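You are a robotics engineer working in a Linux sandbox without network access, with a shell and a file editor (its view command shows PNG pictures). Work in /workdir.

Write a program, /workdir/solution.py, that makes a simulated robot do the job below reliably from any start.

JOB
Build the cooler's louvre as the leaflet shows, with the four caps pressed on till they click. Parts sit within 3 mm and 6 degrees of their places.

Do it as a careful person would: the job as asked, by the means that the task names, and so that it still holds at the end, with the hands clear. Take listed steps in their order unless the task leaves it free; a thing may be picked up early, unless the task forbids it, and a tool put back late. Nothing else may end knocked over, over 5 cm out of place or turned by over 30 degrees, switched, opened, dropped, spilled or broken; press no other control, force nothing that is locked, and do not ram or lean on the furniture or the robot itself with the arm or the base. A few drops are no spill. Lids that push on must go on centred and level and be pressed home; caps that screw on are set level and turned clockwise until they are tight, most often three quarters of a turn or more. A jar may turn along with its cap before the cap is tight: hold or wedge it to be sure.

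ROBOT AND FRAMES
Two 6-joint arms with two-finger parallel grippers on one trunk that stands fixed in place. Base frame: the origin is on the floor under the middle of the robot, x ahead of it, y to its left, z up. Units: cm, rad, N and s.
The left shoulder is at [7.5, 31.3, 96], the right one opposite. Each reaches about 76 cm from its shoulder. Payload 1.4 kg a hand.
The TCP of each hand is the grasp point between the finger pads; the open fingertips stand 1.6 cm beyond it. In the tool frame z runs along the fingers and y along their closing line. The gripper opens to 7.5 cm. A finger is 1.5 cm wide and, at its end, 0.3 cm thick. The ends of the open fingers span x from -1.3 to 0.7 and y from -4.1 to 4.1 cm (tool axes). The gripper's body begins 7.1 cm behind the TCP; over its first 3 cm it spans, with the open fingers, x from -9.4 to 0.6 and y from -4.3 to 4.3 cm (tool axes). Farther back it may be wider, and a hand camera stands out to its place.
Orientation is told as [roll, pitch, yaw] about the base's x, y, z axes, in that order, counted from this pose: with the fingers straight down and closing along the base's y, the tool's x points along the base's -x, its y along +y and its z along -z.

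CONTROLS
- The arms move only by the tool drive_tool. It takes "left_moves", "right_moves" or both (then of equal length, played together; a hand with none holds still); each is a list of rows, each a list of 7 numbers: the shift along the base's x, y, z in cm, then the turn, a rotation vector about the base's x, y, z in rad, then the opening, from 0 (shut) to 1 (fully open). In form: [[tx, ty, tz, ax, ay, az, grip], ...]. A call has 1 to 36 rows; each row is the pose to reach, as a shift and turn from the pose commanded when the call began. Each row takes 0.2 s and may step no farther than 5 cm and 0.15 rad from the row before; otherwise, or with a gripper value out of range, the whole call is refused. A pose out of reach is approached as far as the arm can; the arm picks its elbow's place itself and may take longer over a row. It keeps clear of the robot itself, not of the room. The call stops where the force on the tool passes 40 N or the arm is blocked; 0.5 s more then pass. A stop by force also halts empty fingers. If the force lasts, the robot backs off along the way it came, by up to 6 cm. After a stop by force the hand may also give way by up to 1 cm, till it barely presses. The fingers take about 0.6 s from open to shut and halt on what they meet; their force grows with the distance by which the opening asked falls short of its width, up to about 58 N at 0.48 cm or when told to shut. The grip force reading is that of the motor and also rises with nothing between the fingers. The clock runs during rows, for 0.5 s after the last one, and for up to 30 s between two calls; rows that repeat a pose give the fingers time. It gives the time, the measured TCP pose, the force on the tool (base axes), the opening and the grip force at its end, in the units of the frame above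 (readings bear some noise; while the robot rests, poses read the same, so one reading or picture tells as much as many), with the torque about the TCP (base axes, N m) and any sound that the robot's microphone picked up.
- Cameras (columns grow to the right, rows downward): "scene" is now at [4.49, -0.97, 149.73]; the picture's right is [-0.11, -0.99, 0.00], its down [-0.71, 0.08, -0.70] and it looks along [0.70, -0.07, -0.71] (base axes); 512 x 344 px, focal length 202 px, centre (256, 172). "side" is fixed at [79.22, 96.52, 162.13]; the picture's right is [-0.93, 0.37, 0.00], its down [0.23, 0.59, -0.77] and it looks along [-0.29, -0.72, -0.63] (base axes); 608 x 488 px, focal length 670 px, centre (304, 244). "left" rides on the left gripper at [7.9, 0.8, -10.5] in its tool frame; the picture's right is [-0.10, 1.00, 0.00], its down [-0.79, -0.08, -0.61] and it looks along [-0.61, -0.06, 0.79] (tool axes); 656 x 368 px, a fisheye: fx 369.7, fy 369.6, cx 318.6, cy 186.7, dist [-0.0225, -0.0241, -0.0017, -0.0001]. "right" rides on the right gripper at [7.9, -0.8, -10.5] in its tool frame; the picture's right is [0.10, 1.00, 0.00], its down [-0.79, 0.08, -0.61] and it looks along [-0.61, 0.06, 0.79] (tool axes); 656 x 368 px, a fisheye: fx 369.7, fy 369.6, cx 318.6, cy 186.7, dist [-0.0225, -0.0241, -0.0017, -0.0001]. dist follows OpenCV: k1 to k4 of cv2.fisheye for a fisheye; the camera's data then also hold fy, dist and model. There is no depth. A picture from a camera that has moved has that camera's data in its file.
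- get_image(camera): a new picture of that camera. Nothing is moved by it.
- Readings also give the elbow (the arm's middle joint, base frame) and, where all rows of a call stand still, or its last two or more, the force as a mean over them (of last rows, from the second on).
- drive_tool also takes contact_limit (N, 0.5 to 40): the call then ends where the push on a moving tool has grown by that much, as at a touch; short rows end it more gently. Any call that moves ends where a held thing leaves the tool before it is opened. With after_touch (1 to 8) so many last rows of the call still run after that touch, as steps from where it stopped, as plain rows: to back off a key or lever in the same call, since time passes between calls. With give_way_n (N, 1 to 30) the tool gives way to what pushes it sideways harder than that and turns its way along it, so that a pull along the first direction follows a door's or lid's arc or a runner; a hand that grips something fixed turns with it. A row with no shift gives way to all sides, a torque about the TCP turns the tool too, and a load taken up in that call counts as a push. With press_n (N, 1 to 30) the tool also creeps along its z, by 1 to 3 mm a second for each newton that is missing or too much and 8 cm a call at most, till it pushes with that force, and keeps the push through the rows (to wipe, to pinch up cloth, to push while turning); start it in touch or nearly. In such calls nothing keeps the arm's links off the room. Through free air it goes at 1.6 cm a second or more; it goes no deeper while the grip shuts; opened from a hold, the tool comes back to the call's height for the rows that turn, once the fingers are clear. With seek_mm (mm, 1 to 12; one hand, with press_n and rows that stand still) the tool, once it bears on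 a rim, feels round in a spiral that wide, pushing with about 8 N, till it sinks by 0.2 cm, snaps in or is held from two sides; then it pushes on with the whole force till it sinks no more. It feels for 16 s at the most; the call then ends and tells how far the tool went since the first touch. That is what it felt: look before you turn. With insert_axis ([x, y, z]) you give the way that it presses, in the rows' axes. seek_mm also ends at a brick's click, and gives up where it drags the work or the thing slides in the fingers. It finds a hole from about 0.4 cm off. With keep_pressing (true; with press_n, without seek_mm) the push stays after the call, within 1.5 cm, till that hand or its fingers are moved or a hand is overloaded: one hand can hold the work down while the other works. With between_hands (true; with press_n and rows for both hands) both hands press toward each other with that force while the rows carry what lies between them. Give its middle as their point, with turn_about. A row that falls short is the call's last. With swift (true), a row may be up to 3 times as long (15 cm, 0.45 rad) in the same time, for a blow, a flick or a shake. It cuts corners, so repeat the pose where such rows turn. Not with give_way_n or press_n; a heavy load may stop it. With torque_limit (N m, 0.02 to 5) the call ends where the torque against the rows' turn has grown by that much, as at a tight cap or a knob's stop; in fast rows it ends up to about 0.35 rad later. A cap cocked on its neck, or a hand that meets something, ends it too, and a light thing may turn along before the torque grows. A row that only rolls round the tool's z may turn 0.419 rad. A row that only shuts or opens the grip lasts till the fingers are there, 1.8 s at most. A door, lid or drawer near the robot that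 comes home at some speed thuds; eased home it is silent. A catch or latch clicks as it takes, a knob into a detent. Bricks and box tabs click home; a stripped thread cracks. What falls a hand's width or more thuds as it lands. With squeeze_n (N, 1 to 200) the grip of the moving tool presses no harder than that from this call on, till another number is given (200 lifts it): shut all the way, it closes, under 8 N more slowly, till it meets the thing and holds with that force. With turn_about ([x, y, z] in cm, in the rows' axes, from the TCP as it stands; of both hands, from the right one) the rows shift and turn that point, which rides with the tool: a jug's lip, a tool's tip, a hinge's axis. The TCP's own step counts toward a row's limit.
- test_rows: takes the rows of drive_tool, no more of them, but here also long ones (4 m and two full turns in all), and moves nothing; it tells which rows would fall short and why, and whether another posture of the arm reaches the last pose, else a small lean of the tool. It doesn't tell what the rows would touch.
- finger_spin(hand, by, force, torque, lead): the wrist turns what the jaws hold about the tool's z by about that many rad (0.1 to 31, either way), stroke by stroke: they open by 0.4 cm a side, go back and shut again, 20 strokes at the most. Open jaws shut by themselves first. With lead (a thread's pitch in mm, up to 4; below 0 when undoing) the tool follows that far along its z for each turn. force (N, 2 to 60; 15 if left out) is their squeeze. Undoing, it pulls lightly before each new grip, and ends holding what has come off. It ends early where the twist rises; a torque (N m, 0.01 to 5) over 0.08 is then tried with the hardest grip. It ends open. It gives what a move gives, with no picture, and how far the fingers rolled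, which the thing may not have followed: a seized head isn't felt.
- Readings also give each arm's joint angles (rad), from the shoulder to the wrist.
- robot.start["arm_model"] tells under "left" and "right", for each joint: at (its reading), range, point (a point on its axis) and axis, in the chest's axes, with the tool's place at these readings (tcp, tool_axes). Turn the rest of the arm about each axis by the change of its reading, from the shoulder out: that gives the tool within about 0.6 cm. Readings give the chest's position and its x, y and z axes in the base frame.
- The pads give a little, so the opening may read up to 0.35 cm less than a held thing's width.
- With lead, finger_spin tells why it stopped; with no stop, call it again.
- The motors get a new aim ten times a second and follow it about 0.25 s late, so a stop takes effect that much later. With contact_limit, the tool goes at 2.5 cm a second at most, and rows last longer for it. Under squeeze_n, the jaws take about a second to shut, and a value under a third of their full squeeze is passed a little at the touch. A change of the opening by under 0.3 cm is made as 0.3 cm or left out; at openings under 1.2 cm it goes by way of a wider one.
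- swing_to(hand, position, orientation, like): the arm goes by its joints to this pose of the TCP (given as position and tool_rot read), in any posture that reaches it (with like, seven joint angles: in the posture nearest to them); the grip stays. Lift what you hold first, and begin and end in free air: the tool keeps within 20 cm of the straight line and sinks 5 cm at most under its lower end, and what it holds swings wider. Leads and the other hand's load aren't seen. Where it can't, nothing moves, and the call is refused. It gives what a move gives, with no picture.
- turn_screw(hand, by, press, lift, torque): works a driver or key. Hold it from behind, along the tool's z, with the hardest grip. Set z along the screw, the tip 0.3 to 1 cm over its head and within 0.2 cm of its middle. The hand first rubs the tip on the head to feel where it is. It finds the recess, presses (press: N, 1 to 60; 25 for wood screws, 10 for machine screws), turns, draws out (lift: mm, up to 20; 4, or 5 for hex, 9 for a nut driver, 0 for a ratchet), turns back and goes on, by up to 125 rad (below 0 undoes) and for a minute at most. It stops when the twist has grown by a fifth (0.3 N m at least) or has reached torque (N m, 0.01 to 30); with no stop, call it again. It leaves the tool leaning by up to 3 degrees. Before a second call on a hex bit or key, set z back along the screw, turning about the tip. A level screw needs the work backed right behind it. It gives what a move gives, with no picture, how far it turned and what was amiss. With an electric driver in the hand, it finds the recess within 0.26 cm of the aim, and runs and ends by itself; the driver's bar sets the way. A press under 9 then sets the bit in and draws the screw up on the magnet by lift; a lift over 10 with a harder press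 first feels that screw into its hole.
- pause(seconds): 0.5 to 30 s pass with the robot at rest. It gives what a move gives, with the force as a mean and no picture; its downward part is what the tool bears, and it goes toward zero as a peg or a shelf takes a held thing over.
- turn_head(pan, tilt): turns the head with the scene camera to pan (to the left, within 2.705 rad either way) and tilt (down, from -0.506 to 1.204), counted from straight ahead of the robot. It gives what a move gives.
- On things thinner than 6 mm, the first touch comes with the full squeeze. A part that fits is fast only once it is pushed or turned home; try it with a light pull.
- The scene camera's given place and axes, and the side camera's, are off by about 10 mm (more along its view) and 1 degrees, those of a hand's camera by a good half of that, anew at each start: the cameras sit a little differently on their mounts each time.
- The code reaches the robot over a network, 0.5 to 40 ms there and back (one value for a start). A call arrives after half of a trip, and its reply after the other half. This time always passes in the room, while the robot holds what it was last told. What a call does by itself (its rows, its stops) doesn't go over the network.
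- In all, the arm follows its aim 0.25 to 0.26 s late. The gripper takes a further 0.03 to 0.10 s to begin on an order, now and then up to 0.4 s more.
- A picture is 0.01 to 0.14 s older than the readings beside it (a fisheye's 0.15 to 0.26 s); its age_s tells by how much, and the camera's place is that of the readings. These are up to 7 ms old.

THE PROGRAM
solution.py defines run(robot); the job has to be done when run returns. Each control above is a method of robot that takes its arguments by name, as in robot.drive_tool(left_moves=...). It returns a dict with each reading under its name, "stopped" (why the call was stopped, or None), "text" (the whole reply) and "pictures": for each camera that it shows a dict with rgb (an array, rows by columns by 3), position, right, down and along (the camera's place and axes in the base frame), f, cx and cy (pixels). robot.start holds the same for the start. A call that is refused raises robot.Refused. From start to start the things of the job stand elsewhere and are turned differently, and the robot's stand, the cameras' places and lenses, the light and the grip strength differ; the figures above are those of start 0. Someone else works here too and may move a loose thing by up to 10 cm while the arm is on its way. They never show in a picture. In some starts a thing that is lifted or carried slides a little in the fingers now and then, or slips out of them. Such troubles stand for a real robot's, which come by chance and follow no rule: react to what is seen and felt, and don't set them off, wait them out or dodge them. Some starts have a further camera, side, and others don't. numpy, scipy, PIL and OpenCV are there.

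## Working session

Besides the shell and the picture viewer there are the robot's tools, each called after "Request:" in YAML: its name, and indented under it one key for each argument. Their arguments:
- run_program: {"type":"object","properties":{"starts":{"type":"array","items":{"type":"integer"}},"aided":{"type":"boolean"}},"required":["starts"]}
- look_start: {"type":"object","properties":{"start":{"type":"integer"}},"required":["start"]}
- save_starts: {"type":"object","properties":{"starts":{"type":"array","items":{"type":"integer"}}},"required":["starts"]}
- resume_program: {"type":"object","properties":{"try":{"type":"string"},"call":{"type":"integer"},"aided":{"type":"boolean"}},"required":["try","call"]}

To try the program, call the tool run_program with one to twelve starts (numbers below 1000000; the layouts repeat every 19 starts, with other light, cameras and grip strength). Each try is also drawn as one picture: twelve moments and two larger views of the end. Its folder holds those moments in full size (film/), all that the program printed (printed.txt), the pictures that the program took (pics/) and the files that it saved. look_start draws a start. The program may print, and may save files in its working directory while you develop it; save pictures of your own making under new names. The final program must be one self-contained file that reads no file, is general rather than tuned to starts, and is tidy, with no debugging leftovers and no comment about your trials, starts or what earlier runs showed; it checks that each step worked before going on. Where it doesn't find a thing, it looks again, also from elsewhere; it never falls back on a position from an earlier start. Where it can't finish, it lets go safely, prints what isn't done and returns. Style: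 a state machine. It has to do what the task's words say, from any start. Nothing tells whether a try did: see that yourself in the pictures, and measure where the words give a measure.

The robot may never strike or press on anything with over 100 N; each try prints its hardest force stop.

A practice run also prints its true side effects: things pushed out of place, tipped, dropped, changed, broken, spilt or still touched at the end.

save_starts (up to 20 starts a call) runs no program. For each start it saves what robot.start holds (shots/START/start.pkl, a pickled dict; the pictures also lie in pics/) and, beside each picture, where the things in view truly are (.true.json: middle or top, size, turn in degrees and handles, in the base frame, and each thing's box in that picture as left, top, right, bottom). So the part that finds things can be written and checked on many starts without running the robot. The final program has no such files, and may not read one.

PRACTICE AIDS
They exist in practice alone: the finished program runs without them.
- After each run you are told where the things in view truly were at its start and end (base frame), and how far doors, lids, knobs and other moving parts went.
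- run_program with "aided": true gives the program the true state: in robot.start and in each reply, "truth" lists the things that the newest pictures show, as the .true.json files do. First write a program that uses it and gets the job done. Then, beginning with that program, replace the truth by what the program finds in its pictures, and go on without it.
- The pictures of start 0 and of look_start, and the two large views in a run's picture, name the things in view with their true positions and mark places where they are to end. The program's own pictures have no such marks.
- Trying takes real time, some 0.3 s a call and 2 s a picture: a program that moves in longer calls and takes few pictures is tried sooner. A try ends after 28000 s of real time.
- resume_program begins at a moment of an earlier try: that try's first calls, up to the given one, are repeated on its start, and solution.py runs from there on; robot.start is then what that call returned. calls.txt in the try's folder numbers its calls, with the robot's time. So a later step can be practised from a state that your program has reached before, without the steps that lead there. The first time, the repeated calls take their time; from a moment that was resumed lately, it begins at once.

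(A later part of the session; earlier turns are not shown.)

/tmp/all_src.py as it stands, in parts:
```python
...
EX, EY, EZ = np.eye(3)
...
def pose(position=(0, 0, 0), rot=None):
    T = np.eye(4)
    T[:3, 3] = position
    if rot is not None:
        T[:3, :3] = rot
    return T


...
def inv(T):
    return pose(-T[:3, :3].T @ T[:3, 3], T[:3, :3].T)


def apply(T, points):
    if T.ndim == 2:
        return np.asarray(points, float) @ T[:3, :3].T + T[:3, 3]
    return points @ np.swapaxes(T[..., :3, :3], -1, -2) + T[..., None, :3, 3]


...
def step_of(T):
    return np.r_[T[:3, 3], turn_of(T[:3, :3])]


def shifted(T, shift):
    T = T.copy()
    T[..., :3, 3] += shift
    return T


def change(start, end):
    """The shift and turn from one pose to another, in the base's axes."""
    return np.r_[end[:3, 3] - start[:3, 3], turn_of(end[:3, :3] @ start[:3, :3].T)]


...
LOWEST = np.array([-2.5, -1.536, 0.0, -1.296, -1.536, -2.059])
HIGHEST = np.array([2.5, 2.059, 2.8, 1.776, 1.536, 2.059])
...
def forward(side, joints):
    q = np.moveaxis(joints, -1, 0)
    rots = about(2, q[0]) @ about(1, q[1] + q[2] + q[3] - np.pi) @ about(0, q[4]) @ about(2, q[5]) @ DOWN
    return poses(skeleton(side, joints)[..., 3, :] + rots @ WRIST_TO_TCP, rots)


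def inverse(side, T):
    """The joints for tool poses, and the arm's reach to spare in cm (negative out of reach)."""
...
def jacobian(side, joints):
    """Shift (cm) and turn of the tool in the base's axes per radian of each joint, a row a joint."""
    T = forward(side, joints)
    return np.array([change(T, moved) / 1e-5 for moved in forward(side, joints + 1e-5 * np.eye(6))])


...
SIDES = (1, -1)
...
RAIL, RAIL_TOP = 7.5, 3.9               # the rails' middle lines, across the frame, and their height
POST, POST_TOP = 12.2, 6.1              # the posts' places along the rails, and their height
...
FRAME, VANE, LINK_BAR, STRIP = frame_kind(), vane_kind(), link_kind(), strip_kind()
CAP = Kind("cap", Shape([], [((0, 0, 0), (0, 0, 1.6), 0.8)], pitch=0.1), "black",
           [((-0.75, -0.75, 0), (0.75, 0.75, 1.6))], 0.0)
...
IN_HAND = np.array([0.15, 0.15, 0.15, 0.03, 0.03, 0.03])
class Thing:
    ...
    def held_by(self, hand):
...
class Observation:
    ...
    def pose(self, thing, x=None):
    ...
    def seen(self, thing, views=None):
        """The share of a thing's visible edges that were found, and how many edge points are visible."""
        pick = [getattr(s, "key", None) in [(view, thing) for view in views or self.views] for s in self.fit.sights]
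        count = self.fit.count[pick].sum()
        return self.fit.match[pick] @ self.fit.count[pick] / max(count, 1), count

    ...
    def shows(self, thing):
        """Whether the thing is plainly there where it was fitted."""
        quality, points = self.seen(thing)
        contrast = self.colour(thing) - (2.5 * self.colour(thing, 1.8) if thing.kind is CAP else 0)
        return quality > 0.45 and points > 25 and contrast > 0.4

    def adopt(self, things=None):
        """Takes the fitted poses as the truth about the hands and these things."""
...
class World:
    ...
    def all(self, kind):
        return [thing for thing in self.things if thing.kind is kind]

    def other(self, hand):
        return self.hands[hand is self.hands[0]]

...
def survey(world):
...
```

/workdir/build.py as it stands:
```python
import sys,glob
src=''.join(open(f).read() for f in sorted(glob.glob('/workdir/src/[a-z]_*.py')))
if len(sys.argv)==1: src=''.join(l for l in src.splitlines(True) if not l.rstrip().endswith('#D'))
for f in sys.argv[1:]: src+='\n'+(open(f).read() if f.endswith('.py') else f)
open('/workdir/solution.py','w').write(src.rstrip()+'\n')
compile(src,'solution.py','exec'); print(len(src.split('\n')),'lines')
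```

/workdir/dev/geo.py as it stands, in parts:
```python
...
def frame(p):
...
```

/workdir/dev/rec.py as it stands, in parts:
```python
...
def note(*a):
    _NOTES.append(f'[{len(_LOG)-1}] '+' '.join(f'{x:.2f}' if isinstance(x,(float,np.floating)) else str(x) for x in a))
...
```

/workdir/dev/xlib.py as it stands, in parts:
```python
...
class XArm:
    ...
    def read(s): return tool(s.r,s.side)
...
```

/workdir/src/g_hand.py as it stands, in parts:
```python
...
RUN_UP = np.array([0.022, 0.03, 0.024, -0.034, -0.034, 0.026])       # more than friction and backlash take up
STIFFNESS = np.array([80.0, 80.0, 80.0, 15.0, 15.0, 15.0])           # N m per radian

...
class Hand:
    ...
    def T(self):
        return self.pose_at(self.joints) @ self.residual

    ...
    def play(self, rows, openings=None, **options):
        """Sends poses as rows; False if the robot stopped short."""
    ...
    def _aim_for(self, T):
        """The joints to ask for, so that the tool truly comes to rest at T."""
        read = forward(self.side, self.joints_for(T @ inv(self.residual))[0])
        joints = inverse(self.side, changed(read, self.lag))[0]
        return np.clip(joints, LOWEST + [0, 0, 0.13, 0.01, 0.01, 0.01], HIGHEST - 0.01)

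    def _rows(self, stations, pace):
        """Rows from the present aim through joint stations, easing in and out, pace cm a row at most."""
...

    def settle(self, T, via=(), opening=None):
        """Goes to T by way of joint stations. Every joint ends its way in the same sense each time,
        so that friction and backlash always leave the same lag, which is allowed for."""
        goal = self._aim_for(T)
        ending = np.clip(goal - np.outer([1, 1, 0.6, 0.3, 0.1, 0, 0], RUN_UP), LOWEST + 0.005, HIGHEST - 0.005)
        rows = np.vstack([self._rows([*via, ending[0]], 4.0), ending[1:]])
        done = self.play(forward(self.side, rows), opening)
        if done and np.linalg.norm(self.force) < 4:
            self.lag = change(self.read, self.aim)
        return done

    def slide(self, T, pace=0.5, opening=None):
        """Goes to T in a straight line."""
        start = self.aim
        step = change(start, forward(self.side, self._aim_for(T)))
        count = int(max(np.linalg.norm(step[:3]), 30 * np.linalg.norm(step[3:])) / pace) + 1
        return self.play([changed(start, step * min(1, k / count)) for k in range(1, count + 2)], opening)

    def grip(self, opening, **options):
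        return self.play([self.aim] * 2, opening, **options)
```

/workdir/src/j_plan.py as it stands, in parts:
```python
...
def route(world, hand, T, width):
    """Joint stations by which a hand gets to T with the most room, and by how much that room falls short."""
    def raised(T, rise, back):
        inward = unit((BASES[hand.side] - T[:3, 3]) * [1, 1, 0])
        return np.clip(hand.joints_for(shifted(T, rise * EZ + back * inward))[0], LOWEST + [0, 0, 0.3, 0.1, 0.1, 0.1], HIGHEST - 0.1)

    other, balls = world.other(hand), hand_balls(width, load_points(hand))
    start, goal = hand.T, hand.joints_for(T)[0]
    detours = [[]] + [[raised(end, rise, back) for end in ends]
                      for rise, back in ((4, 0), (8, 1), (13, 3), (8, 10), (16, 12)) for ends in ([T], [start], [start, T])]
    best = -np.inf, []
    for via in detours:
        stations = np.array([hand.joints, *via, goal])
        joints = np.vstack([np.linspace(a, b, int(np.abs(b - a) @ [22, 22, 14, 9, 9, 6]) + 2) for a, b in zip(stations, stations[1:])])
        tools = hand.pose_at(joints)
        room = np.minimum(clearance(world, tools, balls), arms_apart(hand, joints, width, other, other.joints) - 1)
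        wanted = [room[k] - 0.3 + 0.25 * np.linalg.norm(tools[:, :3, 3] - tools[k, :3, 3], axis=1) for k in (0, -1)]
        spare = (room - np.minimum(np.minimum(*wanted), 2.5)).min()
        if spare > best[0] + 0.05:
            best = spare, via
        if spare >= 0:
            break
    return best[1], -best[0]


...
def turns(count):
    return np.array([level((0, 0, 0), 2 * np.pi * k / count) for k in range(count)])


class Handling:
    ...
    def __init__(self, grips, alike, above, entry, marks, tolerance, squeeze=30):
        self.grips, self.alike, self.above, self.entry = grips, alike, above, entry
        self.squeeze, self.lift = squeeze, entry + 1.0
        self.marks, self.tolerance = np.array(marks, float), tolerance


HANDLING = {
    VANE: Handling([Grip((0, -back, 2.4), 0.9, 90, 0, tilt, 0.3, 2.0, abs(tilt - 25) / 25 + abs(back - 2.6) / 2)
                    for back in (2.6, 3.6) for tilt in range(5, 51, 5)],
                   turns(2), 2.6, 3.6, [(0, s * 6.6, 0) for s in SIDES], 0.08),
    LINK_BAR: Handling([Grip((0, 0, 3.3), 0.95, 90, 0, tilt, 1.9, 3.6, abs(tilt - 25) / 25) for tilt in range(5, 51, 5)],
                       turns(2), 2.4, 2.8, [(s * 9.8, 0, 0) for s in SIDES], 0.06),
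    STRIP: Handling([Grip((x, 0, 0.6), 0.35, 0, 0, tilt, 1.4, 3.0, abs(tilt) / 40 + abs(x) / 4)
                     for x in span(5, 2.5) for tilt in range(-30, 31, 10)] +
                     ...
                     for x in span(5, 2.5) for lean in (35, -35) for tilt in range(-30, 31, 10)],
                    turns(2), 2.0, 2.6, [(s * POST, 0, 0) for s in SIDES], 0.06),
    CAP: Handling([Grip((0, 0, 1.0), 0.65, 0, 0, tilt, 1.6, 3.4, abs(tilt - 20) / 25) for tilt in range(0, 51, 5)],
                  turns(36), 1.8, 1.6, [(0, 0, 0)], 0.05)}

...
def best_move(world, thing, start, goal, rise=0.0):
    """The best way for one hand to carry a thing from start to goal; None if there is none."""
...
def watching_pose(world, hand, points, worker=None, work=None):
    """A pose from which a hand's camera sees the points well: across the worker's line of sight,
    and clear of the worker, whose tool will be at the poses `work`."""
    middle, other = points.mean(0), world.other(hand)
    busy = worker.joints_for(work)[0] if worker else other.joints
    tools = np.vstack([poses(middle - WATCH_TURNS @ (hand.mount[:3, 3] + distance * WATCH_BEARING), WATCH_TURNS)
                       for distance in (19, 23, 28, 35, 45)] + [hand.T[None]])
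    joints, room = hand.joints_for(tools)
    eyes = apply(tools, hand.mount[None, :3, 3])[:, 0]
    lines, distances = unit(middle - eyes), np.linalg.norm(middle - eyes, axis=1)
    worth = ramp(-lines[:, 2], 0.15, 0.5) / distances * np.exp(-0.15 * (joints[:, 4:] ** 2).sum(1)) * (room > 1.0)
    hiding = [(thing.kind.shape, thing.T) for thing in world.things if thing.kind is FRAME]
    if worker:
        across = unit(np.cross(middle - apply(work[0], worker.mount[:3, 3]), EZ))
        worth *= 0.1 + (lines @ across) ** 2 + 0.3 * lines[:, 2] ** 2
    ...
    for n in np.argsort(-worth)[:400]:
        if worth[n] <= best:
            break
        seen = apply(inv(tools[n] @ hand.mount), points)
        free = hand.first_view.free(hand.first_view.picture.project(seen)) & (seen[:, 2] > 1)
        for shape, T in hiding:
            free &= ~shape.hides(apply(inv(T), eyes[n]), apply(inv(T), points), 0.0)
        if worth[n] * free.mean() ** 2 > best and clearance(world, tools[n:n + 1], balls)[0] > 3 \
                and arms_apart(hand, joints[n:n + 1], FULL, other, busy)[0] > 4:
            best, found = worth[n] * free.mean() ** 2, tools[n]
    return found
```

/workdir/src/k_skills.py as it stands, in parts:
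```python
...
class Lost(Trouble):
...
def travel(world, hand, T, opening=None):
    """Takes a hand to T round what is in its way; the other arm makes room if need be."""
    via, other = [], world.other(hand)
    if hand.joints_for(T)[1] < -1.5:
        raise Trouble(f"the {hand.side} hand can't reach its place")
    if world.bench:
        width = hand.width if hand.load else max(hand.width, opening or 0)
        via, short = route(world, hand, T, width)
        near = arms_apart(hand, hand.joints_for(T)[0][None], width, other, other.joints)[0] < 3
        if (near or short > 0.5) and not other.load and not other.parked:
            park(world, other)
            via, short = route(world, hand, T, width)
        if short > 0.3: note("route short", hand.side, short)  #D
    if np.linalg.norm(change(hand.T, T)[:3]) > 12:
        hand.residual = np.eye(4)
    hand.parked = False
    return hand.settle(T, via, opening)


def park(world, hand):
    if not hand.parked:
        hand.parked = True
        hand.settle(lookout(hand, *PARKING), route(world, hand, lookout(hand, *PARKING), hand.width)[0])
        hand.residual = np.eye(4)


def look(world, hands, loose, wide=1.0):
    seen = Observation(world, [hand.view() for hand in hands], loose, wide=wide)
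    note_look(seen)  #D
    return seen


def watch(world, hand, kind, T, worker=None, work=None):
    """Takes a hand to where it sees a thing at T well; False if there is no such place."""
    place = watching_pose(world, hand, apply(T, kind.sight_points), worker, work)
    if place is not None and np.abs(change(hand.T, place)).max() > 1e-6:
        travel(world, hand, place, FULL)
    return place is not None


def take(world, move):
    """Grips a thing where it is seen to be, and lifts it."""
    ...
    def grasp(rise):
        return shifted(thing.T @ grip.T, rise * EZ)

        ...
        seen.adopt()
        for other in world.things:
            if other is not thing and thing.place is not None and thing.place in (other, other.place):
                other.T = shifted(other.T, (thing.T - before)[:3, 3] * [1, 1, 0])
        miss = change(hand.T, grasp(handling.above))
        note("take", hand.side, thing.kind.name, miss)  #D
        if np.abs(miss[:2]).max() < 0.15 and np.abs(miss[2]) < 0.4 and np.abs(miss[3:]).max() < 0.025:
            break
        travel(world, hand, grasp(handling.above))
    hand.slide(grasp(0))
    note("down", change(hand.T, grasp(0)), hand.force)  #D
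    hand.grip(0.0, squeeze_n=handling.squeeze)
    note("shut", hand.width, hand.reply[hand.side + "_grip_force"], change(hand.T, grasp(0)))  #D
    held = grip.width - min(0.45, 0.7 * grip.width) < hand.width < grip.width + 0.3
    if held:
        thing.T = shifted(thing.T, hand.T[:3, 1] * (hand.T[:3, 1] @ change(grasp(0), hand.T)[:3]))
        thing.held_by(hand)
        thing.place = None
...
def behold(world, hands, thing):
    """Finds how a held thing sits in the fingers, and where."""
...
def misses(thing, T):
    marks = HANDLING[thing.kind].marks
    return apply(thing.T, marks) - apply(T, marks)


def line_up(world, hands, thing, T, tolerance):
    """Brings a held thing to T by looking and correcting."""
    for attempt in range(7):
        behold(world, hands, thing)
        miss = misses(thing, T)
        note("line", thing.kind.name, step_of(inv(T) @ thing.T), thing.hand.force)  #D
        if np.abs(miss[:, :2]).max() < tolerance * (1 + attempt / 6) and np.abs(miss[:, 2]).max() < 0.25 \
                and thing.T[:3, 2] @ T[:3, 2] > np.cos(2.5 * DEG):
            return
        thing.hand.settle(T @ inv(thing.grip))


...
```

View /workdir/runs/011_start12/look0029.jpg

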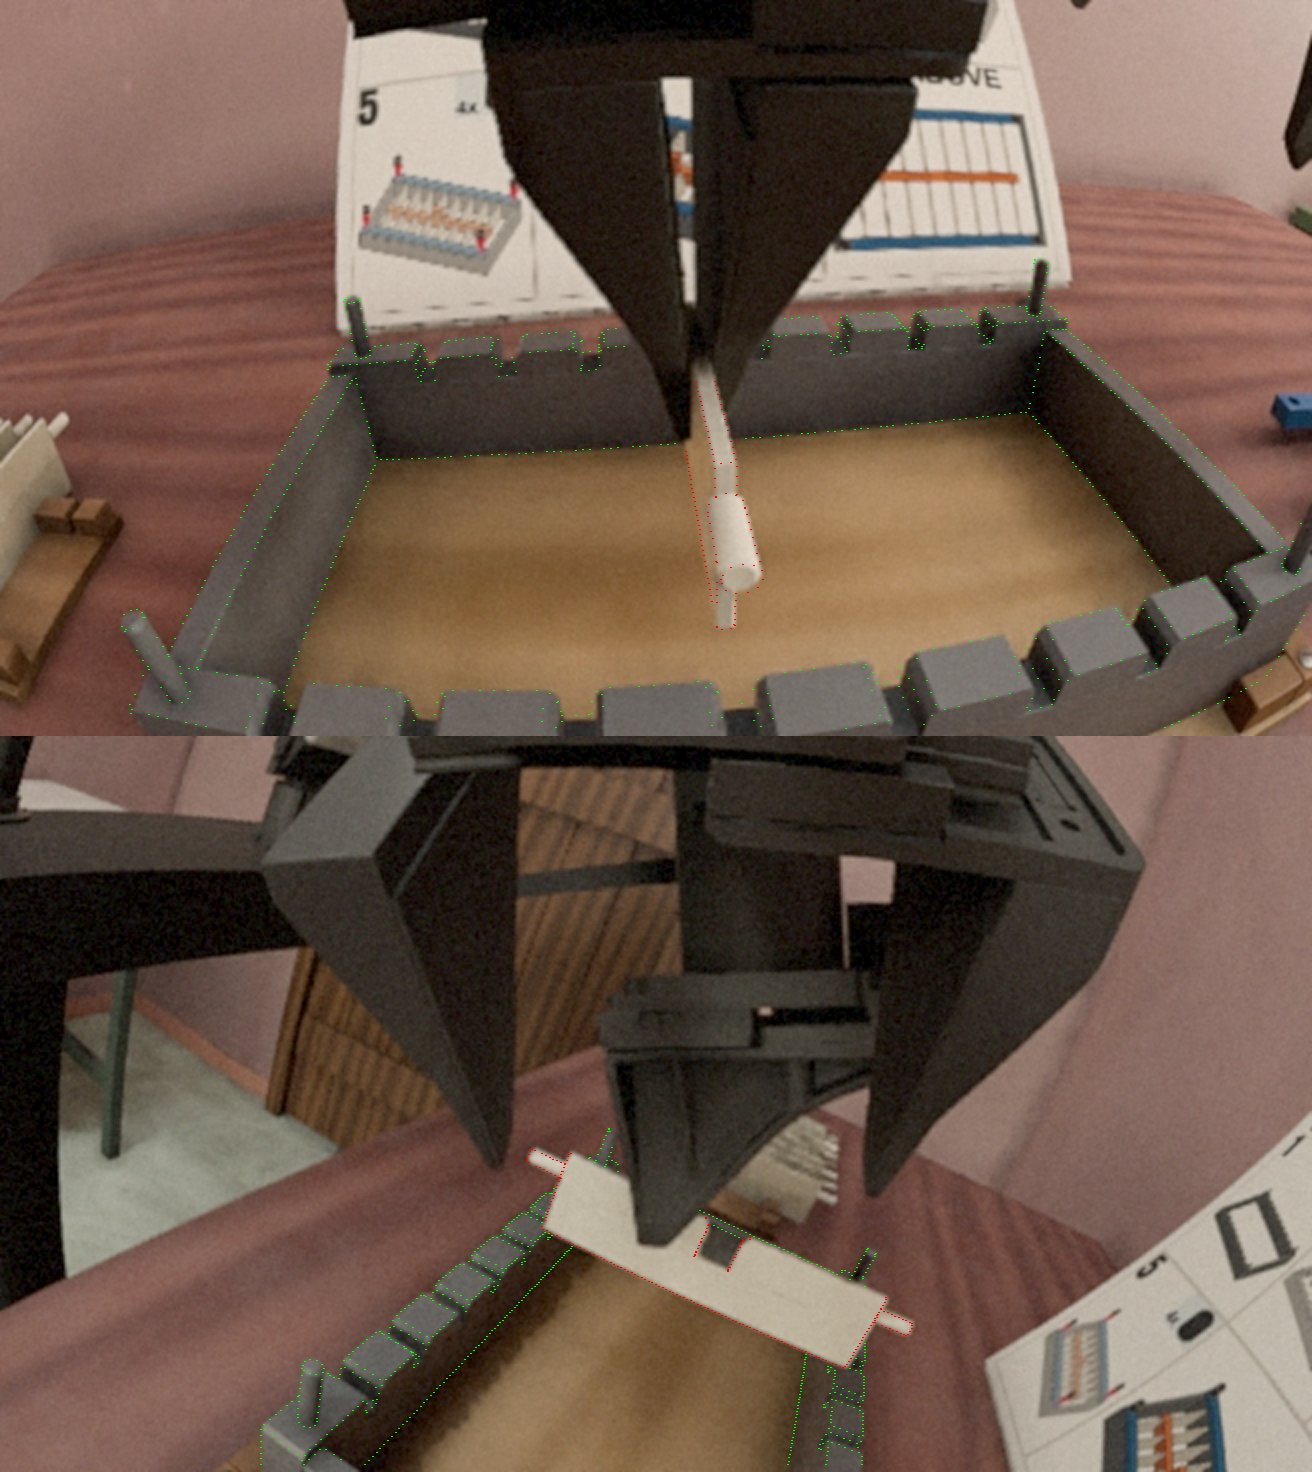

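```bash
cd /workdir && python3 - <<'E'
s=open('src/g_hand.py').read()
a=s.index('    def settle'); b=s.index('    def slide')
s=s[:a]+'''    def settle(self, T, via=(), opening=None, drop=0.0):
        """Goes to T by way of joint stations, the last `drop` cm straight down. Every joint ends its way in
        the same sense each time, so that friction and backlash leave the same lag, which is allowed for."""
        top, goal = self._aim_for(shifted(T, drop * EZ)), self._aim_for(T)
        behind, down = ENDING[:, :None if drop else 7]
        ending = np.clip(top - np.outer(behind, RUN_UP) + np.outer(down, goal - top), LOWEST + 0.005, HIGHEST - 0.005)
        done = self.play(forward(self.side, np.vstack([self._rows([*via, ending[0]], 4.0), ending[1:]])), opening)
        if done and np.linalg.norm(self.force) < 4:
            news = change(self.read, self.aim) - self.lag
            self.lag = self.lag + news * (1.0 if np.linalg.norm(news[:3]) > 0.45 else 0.45)
        return done

    def home(self, T, points, tolerance, drop):
        """Settles at T again and again, till the readings put the points (tool axes) close enough."""
        for attempt in range(8):
            self.settle(T, drop=drop)
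            miss = np.abs(apply(self.T, points) - apply(T, points)).max(0)
            if miss[:2].max() < tolerance * (1 + attempt / 8) and miss[2] < 0.18:
                break
        note("home", attempt + 1, miss)  #D

    def press(self, force):
        """Asks each joint for as much more as it gives under that downward force (N)."""
        joints = inverse(self.side, self.aim)[0]
        more = jacobian(self.side, self.joints)[:, 2] * -force / 100 / STIFFNESS
        count = int(abs(force) / 2.5) + 1
        return self.play(forward(self.side, joints + np.outer(np.minimum(np.arange(1, count + 3) / count, 1), more)))

'''+s[b:]
s=s.replace('''STIFFNESS = np''','''# A way's last rows: the share of the run-up still to go, and the share of the descent made.
ENDING = np.array([[1, 1, 0.65, 0.35, 0.15, 0.04, 0, 0, 0, 0, 0, 0], [0, 0, 0, 0, 0.1, 0.25, 0.45, 0.65, 0.8, 0.92, 1, 1]])
STIFFNESS = np''')
open('src/g_hand.py','w').write(s)

s=open('src/j_plan.py').read()
s=s.replace("other, other.joints) - 1)","other, other.joints) - 3.5)")
s=s.replace("other, busy)[0] > 4:","other, busy)[0] > 8:")
s=s.replace("for distance in (19, 23, 28, 35, 45)","for distance in (21, 25, 30, 36, 45)")
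s=s.replace("turns(2), 2.6, 3.6,","turns(2), 2.6, 2.7,").replace("turns(2), 2.4, 2.8,","turns(2), 2.4, 1.1,").replace("turns(2), 2.0, 2.6,","turns(2), 2.0, 2.5,").replace("turns(36), 1.8, 1.6,","turns(36), 1.8, 1.5,")
s=s.replace("squeeze, entry + 1.0","squeeze, 4.0")
s=s.replace("SIDES], 0.08)","SIDES], 0.06)").replace("SIDES], 0.06),\n    STRIP","SIDES], 0.04),\n    STRIP").replace("for s in SIDES], 0.06),\n    CAP","for s in SIDES], 0.04),\n    CAP").replace("[(0, 0, 0)], 0.05)","[(0, 0, 0)], 0.035)")
open('src/j_plan.py','w').write(s)

s=open('src/k_skills.py').read()
s=s.replace("other.joints)[0] < 3","other.joints)[0] < 6")
a=s.index('def line_up')
s=s[:a]+'''def line_up(world, hands, thing, T, drop):
    """Brings a held thing to T, from `drop` cm above, by looking and correcting."""
    handling = HANDLING[thing.kind]
    for attempt in range(4):
        thing.hand.home(T @ inv(thing.grip), apply(thing.grip, handling.marks), handling.tolerance, drop)
        behold(world, hands, thing)
        miss = np.abs(misses(thing, T)).max(0)
        note("line", thing.kind.name, step_of(inv(T) @ thing.T), thing.hand.force)  #D
        if miss[:2].max() < handling.tolerance * (1.5 + attempt / 3) and miss[2] < 0.25:
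            return


def lower(thing, T):
    """Lowers a held thing to T in short steps; False as soon as it is held up."""
    height = thing.T[2, 3] - T[2, 3]
    while height > 0:
        height = max(0.0, height - 0.95)
        thing.hand.slide(shifted(T, height * EZ) @ inv(thing.grip), 0.25)
        note("lower", height, step_of(inv(T) @ thing.T), thing.hand.force)  #D
        if misses(thing, T)[:, 2].max() > height + 0.4:
            return False
    return True


def bring(world, move):
    """Carries a held thing over its goal, with the other hand watching; gives the hands that see it."""
    hand, thing, handling = move.hand, move.thing, HANDLING[move.thing.kind]
    work = np.array([shifted(move.goal, rise * EZ) @ inv(thing.grip) for rise in (handling.entry, 0, 4.2, 7)])
    watcher = world.other(hand)
    hands = [hand, watcher] if watch(world, watcher, thing.kind, shifted(move.goal, handling.entry * EZ), hand, work) else [hand]
    travel(world, hand, work[2])
    behold(world, hands, thing)
    return hands


def let_go(world, move):
    hand, thing = move.hand, move.thing
    thing.held_by(None)
    hand.grip(move.grip.width + 1.2)
    hand.slide(shifted(hand.T, (HANDLING[thing.kind].above + 2.5) * EZ), 0.8)


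'''
s=s.replace('''        travel(world, hand, grasp(handling.above))
''','''        hand.home(grasp(handling.above), np.zeros((1, 3)), 0.08, 1.0)
''')
open('src/k_skills.py','w').write(s)
E
cat > dev/x6.py <<'E'
def put(W,m,release=0.0,tries=4):
    v=m.thing; H=HANDLING[v.kind]; hands=bring(W,m)
    for k in range(tries):
        line_up(W,hands,v,shifted(m.goal,H.entry*EZ),{VANE:1.5,LINK_BAR:2.0}.get(v.kind,1.0))
        if lower(v,shifted(m.goal,release*EZ)): break
        behold(W,hands,v); note('HELD UP',step_of(inv(m.goal)@v.T))
    behold(W,hands,v); note('in',step_of(inv(m.goal)@v.T),m.hand.force)
    return hands
def leave(W,m,hands):
    v=m.thing
    let_go(W,m); seen=look(W,hands,{v:IN_HAND*[1,1,3,1,1,1]}); seen.adopt(); note('LEFT',v.kind.name,step_of(inv(m.goal)@v.T),seen.shows(v))
def plan(W,kind,goal,rise=0):
    ms=[best_move(W,v,v.T,goal,rise) for v in W.all(kind) if v.place!='done']
    ms=[m for m in ms if m]
    if not ms: note('NO PLAN',kind.name); return None
    m=min(ms,key=lambda m:m.cost); note('MOVE',kind.name,m.hand.side,m.cost,'lean',m.grip.lean,m.grip.T[:3,2:].T.ravel()); return m
def run(robot):
    W=World(robot); survey(W); F=W.frame.T
    for y in (RAIL,-RAIL):
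        m=plan(W,STRIP,F@pose([0,y,3.9]),1.0)
        if m: take(W,m); leave(W,m,put(W,m,1.0 if m.grip.lean else 0.6)); m.thing.place='done'
    for x,y in ((POST,-RAIL),(POST,RAIL),(-POST,-RAIL)):
        m=plan(W,CAP,F@pose([x,y,4.9]))
        if m:
            take(W,m); hands=put(W,m,0.6); m.thing.place='done'
            for f in range(5):
                m.hand.press(5); note('press',5*f+5,step_of(inv(m.goal)@m.thing.T),m.hand.force,m.hand.reply['text'].split('\n')[-1][:80])
            behold(W,hands,m.thing); note('pressed',step_of(inv(m.goal)@m.thing.T))
            m.hand.slide(m.hand.T,1.0); leave(W,m,hands)
    for h in W.hands: park(W,h)
E
python3 build.py dev/x6.py dev/rec.py
```

```text
1659 lines
```

Request:
run_program:
  starts: [3,4,12]

```text
start 3: the program ran to its end; ended at 519 s after 279 calls; force stops 0; side effects: none; picture: runs/013_start3/film.png
truly, at the start (base frame, cm): vane middle [58.4, 26.7, 76.4], turned -127.0 degrees; vane middle [56.8, 24.4, 76.4], turned -127.0 degrees; vane middle [55.1, 22.2, 76.4], turned -127.0 degrees; vane middle [53.4, 19.9, 76.4], turned -127.0 degrees; vane middle [51.8, 17.7, 76.4], turned -127.0 degrees; vane middle [50.1, 15.4, 76.4], turned -127.0 degrees; vane middle [48.4, 13.2, 76.4], turned -127.0 degrees; vane middle [46.8, 10.9, 76.4], turned -127.0 degrees; link bar middle [40.6, -56.8, 76.2], turned 70.0 degrees; keeper strip middle [51.1, -47.7, 75.8], turned -104.0 degrees; keeper strip middle [56.3, -49.0, 75.8], turned -104.0 degrees; press cap middle [45.7, -36.4, 74.9], turned -20.0 degrees; press cap middle [40.4, -13.2, 74.9], turned 58.0 degrees; press cap middle [36.2, -43.5, 74.9], turned -163.0 degrees; press cap middle [64.0, -39.3, 74.9], turned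 88.0 degrees; strip rest middle [53.7, -48.4, 74.7], turned -104.0 degrees
truly, at the end (base frame, cm): vane middle [58.4, 26.7, 76.4], turned -127.0 degrees; vane middle [56.8, 24.4, 76.4], turned -127.0 degrees; vane middle [55.1, 22.2, 76.4], turned -127.0 degrees; vane middle [53.4, 19.9, 76.4], turned -127.0 degrees; vane middle [51.8, 17.7, 76.4], turned -127.0 degrees; vane middle [50.1, 15.4, 76.4], turned -127.0 degrees; vane middle [48.4, 13.2, 76.4], turned -127.0 degrees; vane middle [46.8, 10.9, 76.4], turned -127.0 degrees; link bar middle [40.6, -56.8, 76.2], turned 70.0 degrees; keeper strip middle [62.4, -17.4, 79.2], turned -97.0 degrees; keeper strip middle [50.3, -15.4, 78.8], turned -97.0 degrees; press cap middle [46.1, -27.6, 80.5], turned 63.0 degrees; press cap middle [49.0, -3.4, 80.5], turned 92.0 degrees; press cap middle [61.0, -29.4, 80.5], turned -111.0 degrees; press cap middle [64.0, -39.3, 74.9], turned 88.0 degrees; strip rest middle [53.7, -48.4, 74.7], turned -104.0 degrees

start 4: the program ran to its end; ended at 393 s after 176 calls; force stops 0; side effects: none; picture: runs/013_start4/film.png
truly, at the start (base frame, cm): vane middle [54.0, 42.9, 76.4], turned -96.0 degrees; vane middle [53.7, 40.1, 76.4], turned -96.0 degrees; vane middle [53.4, 37.3, 76.4], turned -96.0 degrees; vane middle [53.1, 34.6, 76.4], turned -96.0 degrees; vane middle [52.8, 31.8, 76.4], turned -96.0 degrees; vane middle [52.5, 29.0, 76.4], turned -96.0 degrees; vane middle [52.2, 26.2, 76.4], turned -96.0 degrees; vane middle [51.9, 23.4, 76.4], turned -96.0 degrees; link bar middle [38.7, -22.0, 76.2], turned 67.0 degrees; keeper strip middle [47.8, -30.5, 75.8], turned -86.0 degrees; keeper strip middle [53.2, -30.1, 75.8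], turned -86.0 degrees; press cap middle [66.8, 0.3, 74.9], turned 141.0 degrees; press cap middle [54.7, -13.0, 74.9], turned 155.0 degrees; press cap middle [37.7, -8.9, 74.9], turned 115.0 degrees; press cap middle [62.6, -30.5, 74.9], turned 71.0 degrees; strip rest middle [50.5, -30.3, 74.7], turned -86.0 degrees
truly, at the end (base frame, cm): vane middle [54.0, 42.9, 76.4], turned -96.0 degrees; vane middle [53.7, 40.1, 76.4], turned -96.0 degrees; vane middle [53.4, 37.3, 76.4], turned -96.0 degrees; vane middle [53.1, 34.6, 76.4], turned -96.0 degrees; vane middle [52.8, 31.8, 76.4], turned -96.0 degrees; vane middle [52.5, 29.0, 76.4], turned -96.0 degrees; vane middle [52.2, 26.2, 76.4], turned -96.0 degrees; vane middle [51.9, 23.4, 76.4], turned -96.0 degrees; link bar middle [38.7, -22.0, 76.2], turned 67.0 degrees; keeper strip middle [61.2, 3.5, 79.2], turned -93.0 degrees; keeper strip middle [42.7, 4.7, 74.8], turned 87.0 degrees; press cap middle [66.8, 0.3, 74.9], turned 141.0 degrees; press cap middle [54.7, -13.0, 74.9], turned 155.0 degrees; press cap middle [34.9, -17.6, 74.9], turned 114.0 degrees; press cap middle [62.6, -30.5, 74.9], turned 71.0 degrees; louvre frame middle [53.7, 3.8, 77.8], turned -93.0 degrees
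Traceback (most recent call last):
  File "solution.py", line 1654, in run
    try: _run(_Rec(robot))
         ~~~~^^^^^^^^^^^^^
  File "solution.py", line 1611, in run
    take(W,m); hands=put(W,m,0.6); m.thing.place='done'
    ~~~~^^^^^
  File "solution.py", line 1452, in take
    raise Lost(f"the {thing.kind.name} is not where it was")
<run_path>.Lost: the cap is not where it was

start 12: the program ran to its end; ended at 640 s after 307 calls; force stops 0; side effects: none; picture: runs/013_start12/film.png
truly, at the start (base frame, cm): vane middle [55.5, 42.6, 76.7], turned -93.0 degrees; vane middle [55.4, 39.8, 76.7], turned -93.0 degrees; vane middle [55.2, 37.0, 76.7], turned -93.0 degrees; vane middle [55.1, 34.2, 76.7], turned -93.0 degrees; vane middle [54.9, 31.4, 76.7], turned -93.0 degrees; vane middle [54.8, 28.6, 76.7], turned -93.0 degrees; vane middle [54.6, 25.8, 76.7], turned -93.0 degrees; vane middle [54.5, 23.0, 76.7], turned -93.0 degrees; link bar middle [40.3, -37.8, 76.5], turned -94.0 degrees; keeper strip middle [46.8, -37.3, 76.1], turned -105.0 degrees; keeper strip middle [52.1, -38.7, 76.1], turned -105.0 degrees; press cap middle [68.5, -19.9, 75.2], turned -128.0 degrees; press cap middle [47.9, -20.3, 75.2], turned 39.0 degrees; press cap middle [60.3, -51.7, 75.2], turned 154.0 degrees; strip rest middle [49.5, -38.0, 75.0], turned -105.0 degrees; vane stand middle [55.0, 32.8, 75.2], turned -93.0 degrees
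truly, at the end (base frame, cm): vane middle [55.5, 42.6, 76.7], turned -93.0 degrees; vane middle [55.4, 39.8, 76.7], turned -93.0 degrees; vane middle [55.2, 37.0, 76.7], turned -93.0 degrees; vane middle [55.1, 34.2, 76.7], turned -93.0 degrees; vane middle [54.9, 31.4, 76.7], turned -93.0 degrees; vane middle [54.8, 28.6, 76.7], turned -93.0 degrees; vane middle [54.6, 25.8, 76.7], turned -93.0 degrees; vane middle [54.5, 23.0, 76.7], turned -93.0 degrees; link bar middle [40.3, -37.8, 76.5], turned -94.0 degrees; keeper strip middle [46.8, -1.3, 79.5], turned -94.0 degrees; keeper strip middle [71.9, -0.5, 74.9], turned -85.0 degrees; press cap middle [60.8, -14.5, 80.8], turned -80.0 degrees; press cap middle [45.9, -13.5, 80.8], turned 58.0 degrees; press cap middle [64.2, -16.0, 75.2], turned -149.0 degrees; press cap middle [47.6, 10.9, 80.8], turned -110.0 degrees; strip rest middle [49.5, -38.0, 75.0], turned -105.0 degrees
```

```bash
cd /workdir/runs && for s in 3; do echo == $s; grep -v "look" 013_start$s/notes.txt | head -90| cut -c1-130; done
```

```text
== 3
[18] found [8, 2, 1, 4]
[18] MOVE keeper strip right 4.83 lean -35 [ 0.   -0.57 -0.82 -0.1   0.6   1.36]
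[20] take right keeper strip [ 0.26 -0.46 -2.47 -0.   -0.01 -0.  ]
[21] home 1 [0.01 0.   0.02]
[22] take right keeper strip [ 0.1   0.14 -0.06 -0.01 -0.01 -0.01]
[23] down [-0.03 -0.   -0.01  0.   -0.   -0.  ] [ 1.   0.2 -0.1]
[24] shut 1.64 31.10 [-0.04  0.03  0.02  0.    0.   -0.  ]
[33] home 4 [0.03 0.04 0.15]
[35] line keeper strip [ 0.11 -0.17  0.15 -0.01 -0.    0.01] [-3.2 -1.2 -0.4]
[37] home 2 [0.02 0.02 0.09]
[39] line keeper strip [ 0.11  0.03 -0.18 -0.01 -0.    0.  ] [-0.4  0.8 -0.3]
[41] home 2 [0.01 0.01 0.1 ]
[43] line keeper strip [ 0.02  0.04 -0.11  0.   -0.    0.  ] [-0.4 -0.4  0.8]
[44] lower 0.44 [ 0.03 -0.02  0.5   0.    0.    0.  ] [ 0.2  0.3 -0.2]
[45] lower 0.00 [ 0.03 -0.02  0.04  0.    0.    0.  ] [-0.4  0.6 -1. ]
[47] in [ 0.08  0.02  1.19 -0.01 -0.    0.  ] [-0.4  0.6 -1. ]
[51] LEFT keeper strip [ 0.01  0.03  0.09 -0.04  0.   -0.  ] True
[51] MOVE keeper strip right 4.97 lean -35 [ 0.   -0.57 -0.82 -0.1   0.6   1.36]
[53] take right keeper strip [-0.24 -0.26 -2.59 -0.    0.   -0.  ]
[55] home 2 [0.02 0.01 0.  ]
[56] take right keeper strip [ 0.09  0.15 -0.06 -0.01 -0.01  0.  ]
[57] down [-0.06 -0.01 -0.09  0.   -0.    0.  ] [ 0.9 -0.5  1.1]
[58] shut 1.64 31.50 [ 0.02 -0.02  0.02  0.01  0.   -0.  ]
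[70] home 7 [0.03 0.04 0.1 ]
[72] line keeper strip [ 0.1   0.04  0.01 -0.01  0.01  0.  ] [-1.4  1.3  0.4]
[77] home 5 [0.06 0.03 0.04]
[79] line keeper strip [-0.1   0.02  0.01  0.    0.   -0.  ] [0.2 0.2 0.4]
[80] home 1 [0.03 0.02 0.03]
[82] line keeper strip [-0.02  0.03 -0.   -0.    0.   -0.  ] [ 0.5 -0.1 -0.7]
[83] lower 0.55 [ 0.07 -0.21  0.96 -0.01 -0.   -0.  ] [ 0.9 -0.4  0.4]
[85] HELD UP [ 0.1  -0.2   1.92 -0.01 -0.   -0.  ]
[88] home 3 [0.04 0.03 0.13]
[90] line keeper strip [ 0.04 -0.03  0.09 -0.   -0.   -0.  ] [-0.2 -0.2  0.3]
[91] lower 0.64 [ 0.13 -0.16  0.94 -0.01 -0.    0.  ] [-0.7 -0.2 -0.2]
[92] lower 0.00 [ 0.18 -0.61  0.9  -0.03 -0.   -0.  ] [-0.8 -0.3  1.8]
[94] HELD UP [ 0.21 -0.53  1.93 -0.03 -0.   -0.  ]
[96] home 2 [0.03 0.04 0.05]
[98] line keeper strip [-0.04 -0.09  0.03  0.   -0.01  0.  ] [-0.3  0.  -0.4]
[100] home 2 [0.04 0.03 0.07]
[102] line keeper strip [-0.03 -0.02 -0.08 -0.    0.01 -0.01] [-0.2 -0.7 -0.8]
[106] home 4 [0.05 0.01 0.08]
[108] line keeper strip [ 0.02  0.03 -0.07 -0.   -0.   -0.  ] [-0.5  0.2 -0.2]
[109] lower 0.48 [ 0.12 -0.27  0.92 -0.01 -0.    0.  ] [-0.6 -0.7  1.5]
[111] HELD UP [ 0.09 -0.29  1.92 -0.01 -0.   -0.  ]
[113] home 2 [0.03 0.04 0.06]
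[115] line keeper strip [ 0.05 -0.02 -0.01 -0.   -0.    0.01] [-0.2 -0.4  0.4]
[118] home 3 [0.02 0.04 0.02]
[120] line keeper strip [ 0.06  0.03  0.   -0.    0.   -0.  ] [ 0.5 -0.3  0.7]
[121] lower 0.55 [ 0.1  -0.14  0.93 -0.01 -0.   -0.  ] [-0.1 -0.3  0.7]
[122] lower 0.00 [ 0.19 -0.51  0.9  -0.03 -0.   -0.  ] [-1.  -0.2  3.9]
[124] HELD UP [ 0.21 -0.51  1.91 -0.03  0.   -0.  ]
[126] in [ 0.2  -0.52  1.9  -0.03  0.   -0.  ] [-1.  -0.2  3.9]
[130] LEFT keeper strip [ 0.16 -1.01  2.02 -0.01  0.13 -0.07] False
[130] MOVE cap right 2.93 lean 0 [ 0.34  0.   -0.94 -0.5   0.    2.09]
[132] take right cap [-0.45 -0.22 -2.85 -0.01  0.02  0.01]
[135] home 3 [0.08 0.06 0.12]
[136] take right cap [ 0.18  0.01  0.26  0.   -0.01 -0.  ]
[138] home 2 [0.   0.   0.05]
[139] take right cap [-0.04 -0.05 -0.03 -0.    0.   -0.  ]
[140] down [-0.07 -0.01 -0.05 -0.    0.   -0.  ] [-0.8  0.   4.7]
[141] shut 1.48 31.30 [-0.07 -0.01 -0.06  0.    0.   -0.  ]
[147] home 1 [0.03 0.01 0.06]
[149] line cap [-0.08 -0.   -0.14 -0.01  0.08  0.  ] [-0.3 -0.1 -0.6]
[151] home 2 [0.   0.01 0.02]
[153] line cap [-0.06 -0.03  0.03 -0.01 -0.01 -0.  ] [-0.5  0.2 -0.5]
[154] lower 0.00 [-0.12  0.06 -0.09  0.    0.    0.  ] [-0.9 -0.6  0.4]
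[156] in [-0.08  0.01  0.44  0.    0.02  0.  ] [-0.9 -0.6  0.4]
[157] press 5 [-0.11  0.1   0.07  0.01  0.03  0.  ] [ 0.64 -0.06  4.77] head pan, tilt: [-0.267, 0.906]
[158] press 10 [-0.13  0.15 -0.    0.01  0.03  0.01] [-0.32 -0.51  9.36] head pan, tilt: [-0.267, 0.906]
[159] press 15 [-0.17  0.19 -0.1   0.01  0.03  0.  ] [ 0.63 -0.95 15.82] head pan, tilt: [-0.267, 0.906]
[160] press 20 [-0.16  0.2  -0.25  0.01  0.03  0.  ] [-0.67  0.08 17.95] heard: snap
[161] press 25 [-0.25  0.35 -0.35  0.01  0.03  0.  ] [-1.03 -1.11 23.06] head pan, tilt: [-0.267, 0.906]
[163] pressed [-0.07 -0.05 -0.09  0.01  0.09  0.01]
[168] LEFT cap [-0.08 -0.1  -0.21 -0.01  0.04  0.01] True
[168] MOVE cap right 2.37 lean 0 [ 0.42  0.   -0.91 -0.62  0.    2.09]
[170] take right cap [ 0.16 -0.5  -2.62 -0.01 -0.01 -0.01]
[171] home 1 [0.01 0.04 0.07]
[172] take right cap [ 0.35 -0.06  0.02 -0.   -0.   -0.  ]
[173] home 1 [0.03 0.04 0.04]
[174] take right cap [-0.18  0.08  0.09 -0.    0.    0.  ]
[175] home 1 [0.   0.06 0.05]
[176] take right cap [-0.03 -0.05 -0.01 -0.   -0.01 -0.  ]
[177] down [-0.05  0.   -0.36  0.   -0.   -0.  ] [-3.   1.   8.8]
[178] shut 1.48 30.20 [-0.14  0.07 -0.36  0.01  0.   -0.  ]
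[186] home 3 [0.04 0.   0.07]
[188] line cap [ 0.05 -0.11 -0.09 -0.01  0.01  0.  ] [ 0.  -0.4  0.9]
[193] home 5 [0.01 0.01 0.11]
[195] line cap [-0.06  0.18  0.08 -0.    0.01  0.02] [0.4 0.1 0.5]
[198] home 3 [0.03 0.01 0.06]
[200] line cap [ 0.02 -0.03 -0.07  0.01  0.01  0.  ] [-2.2  0.3  0.2]
```

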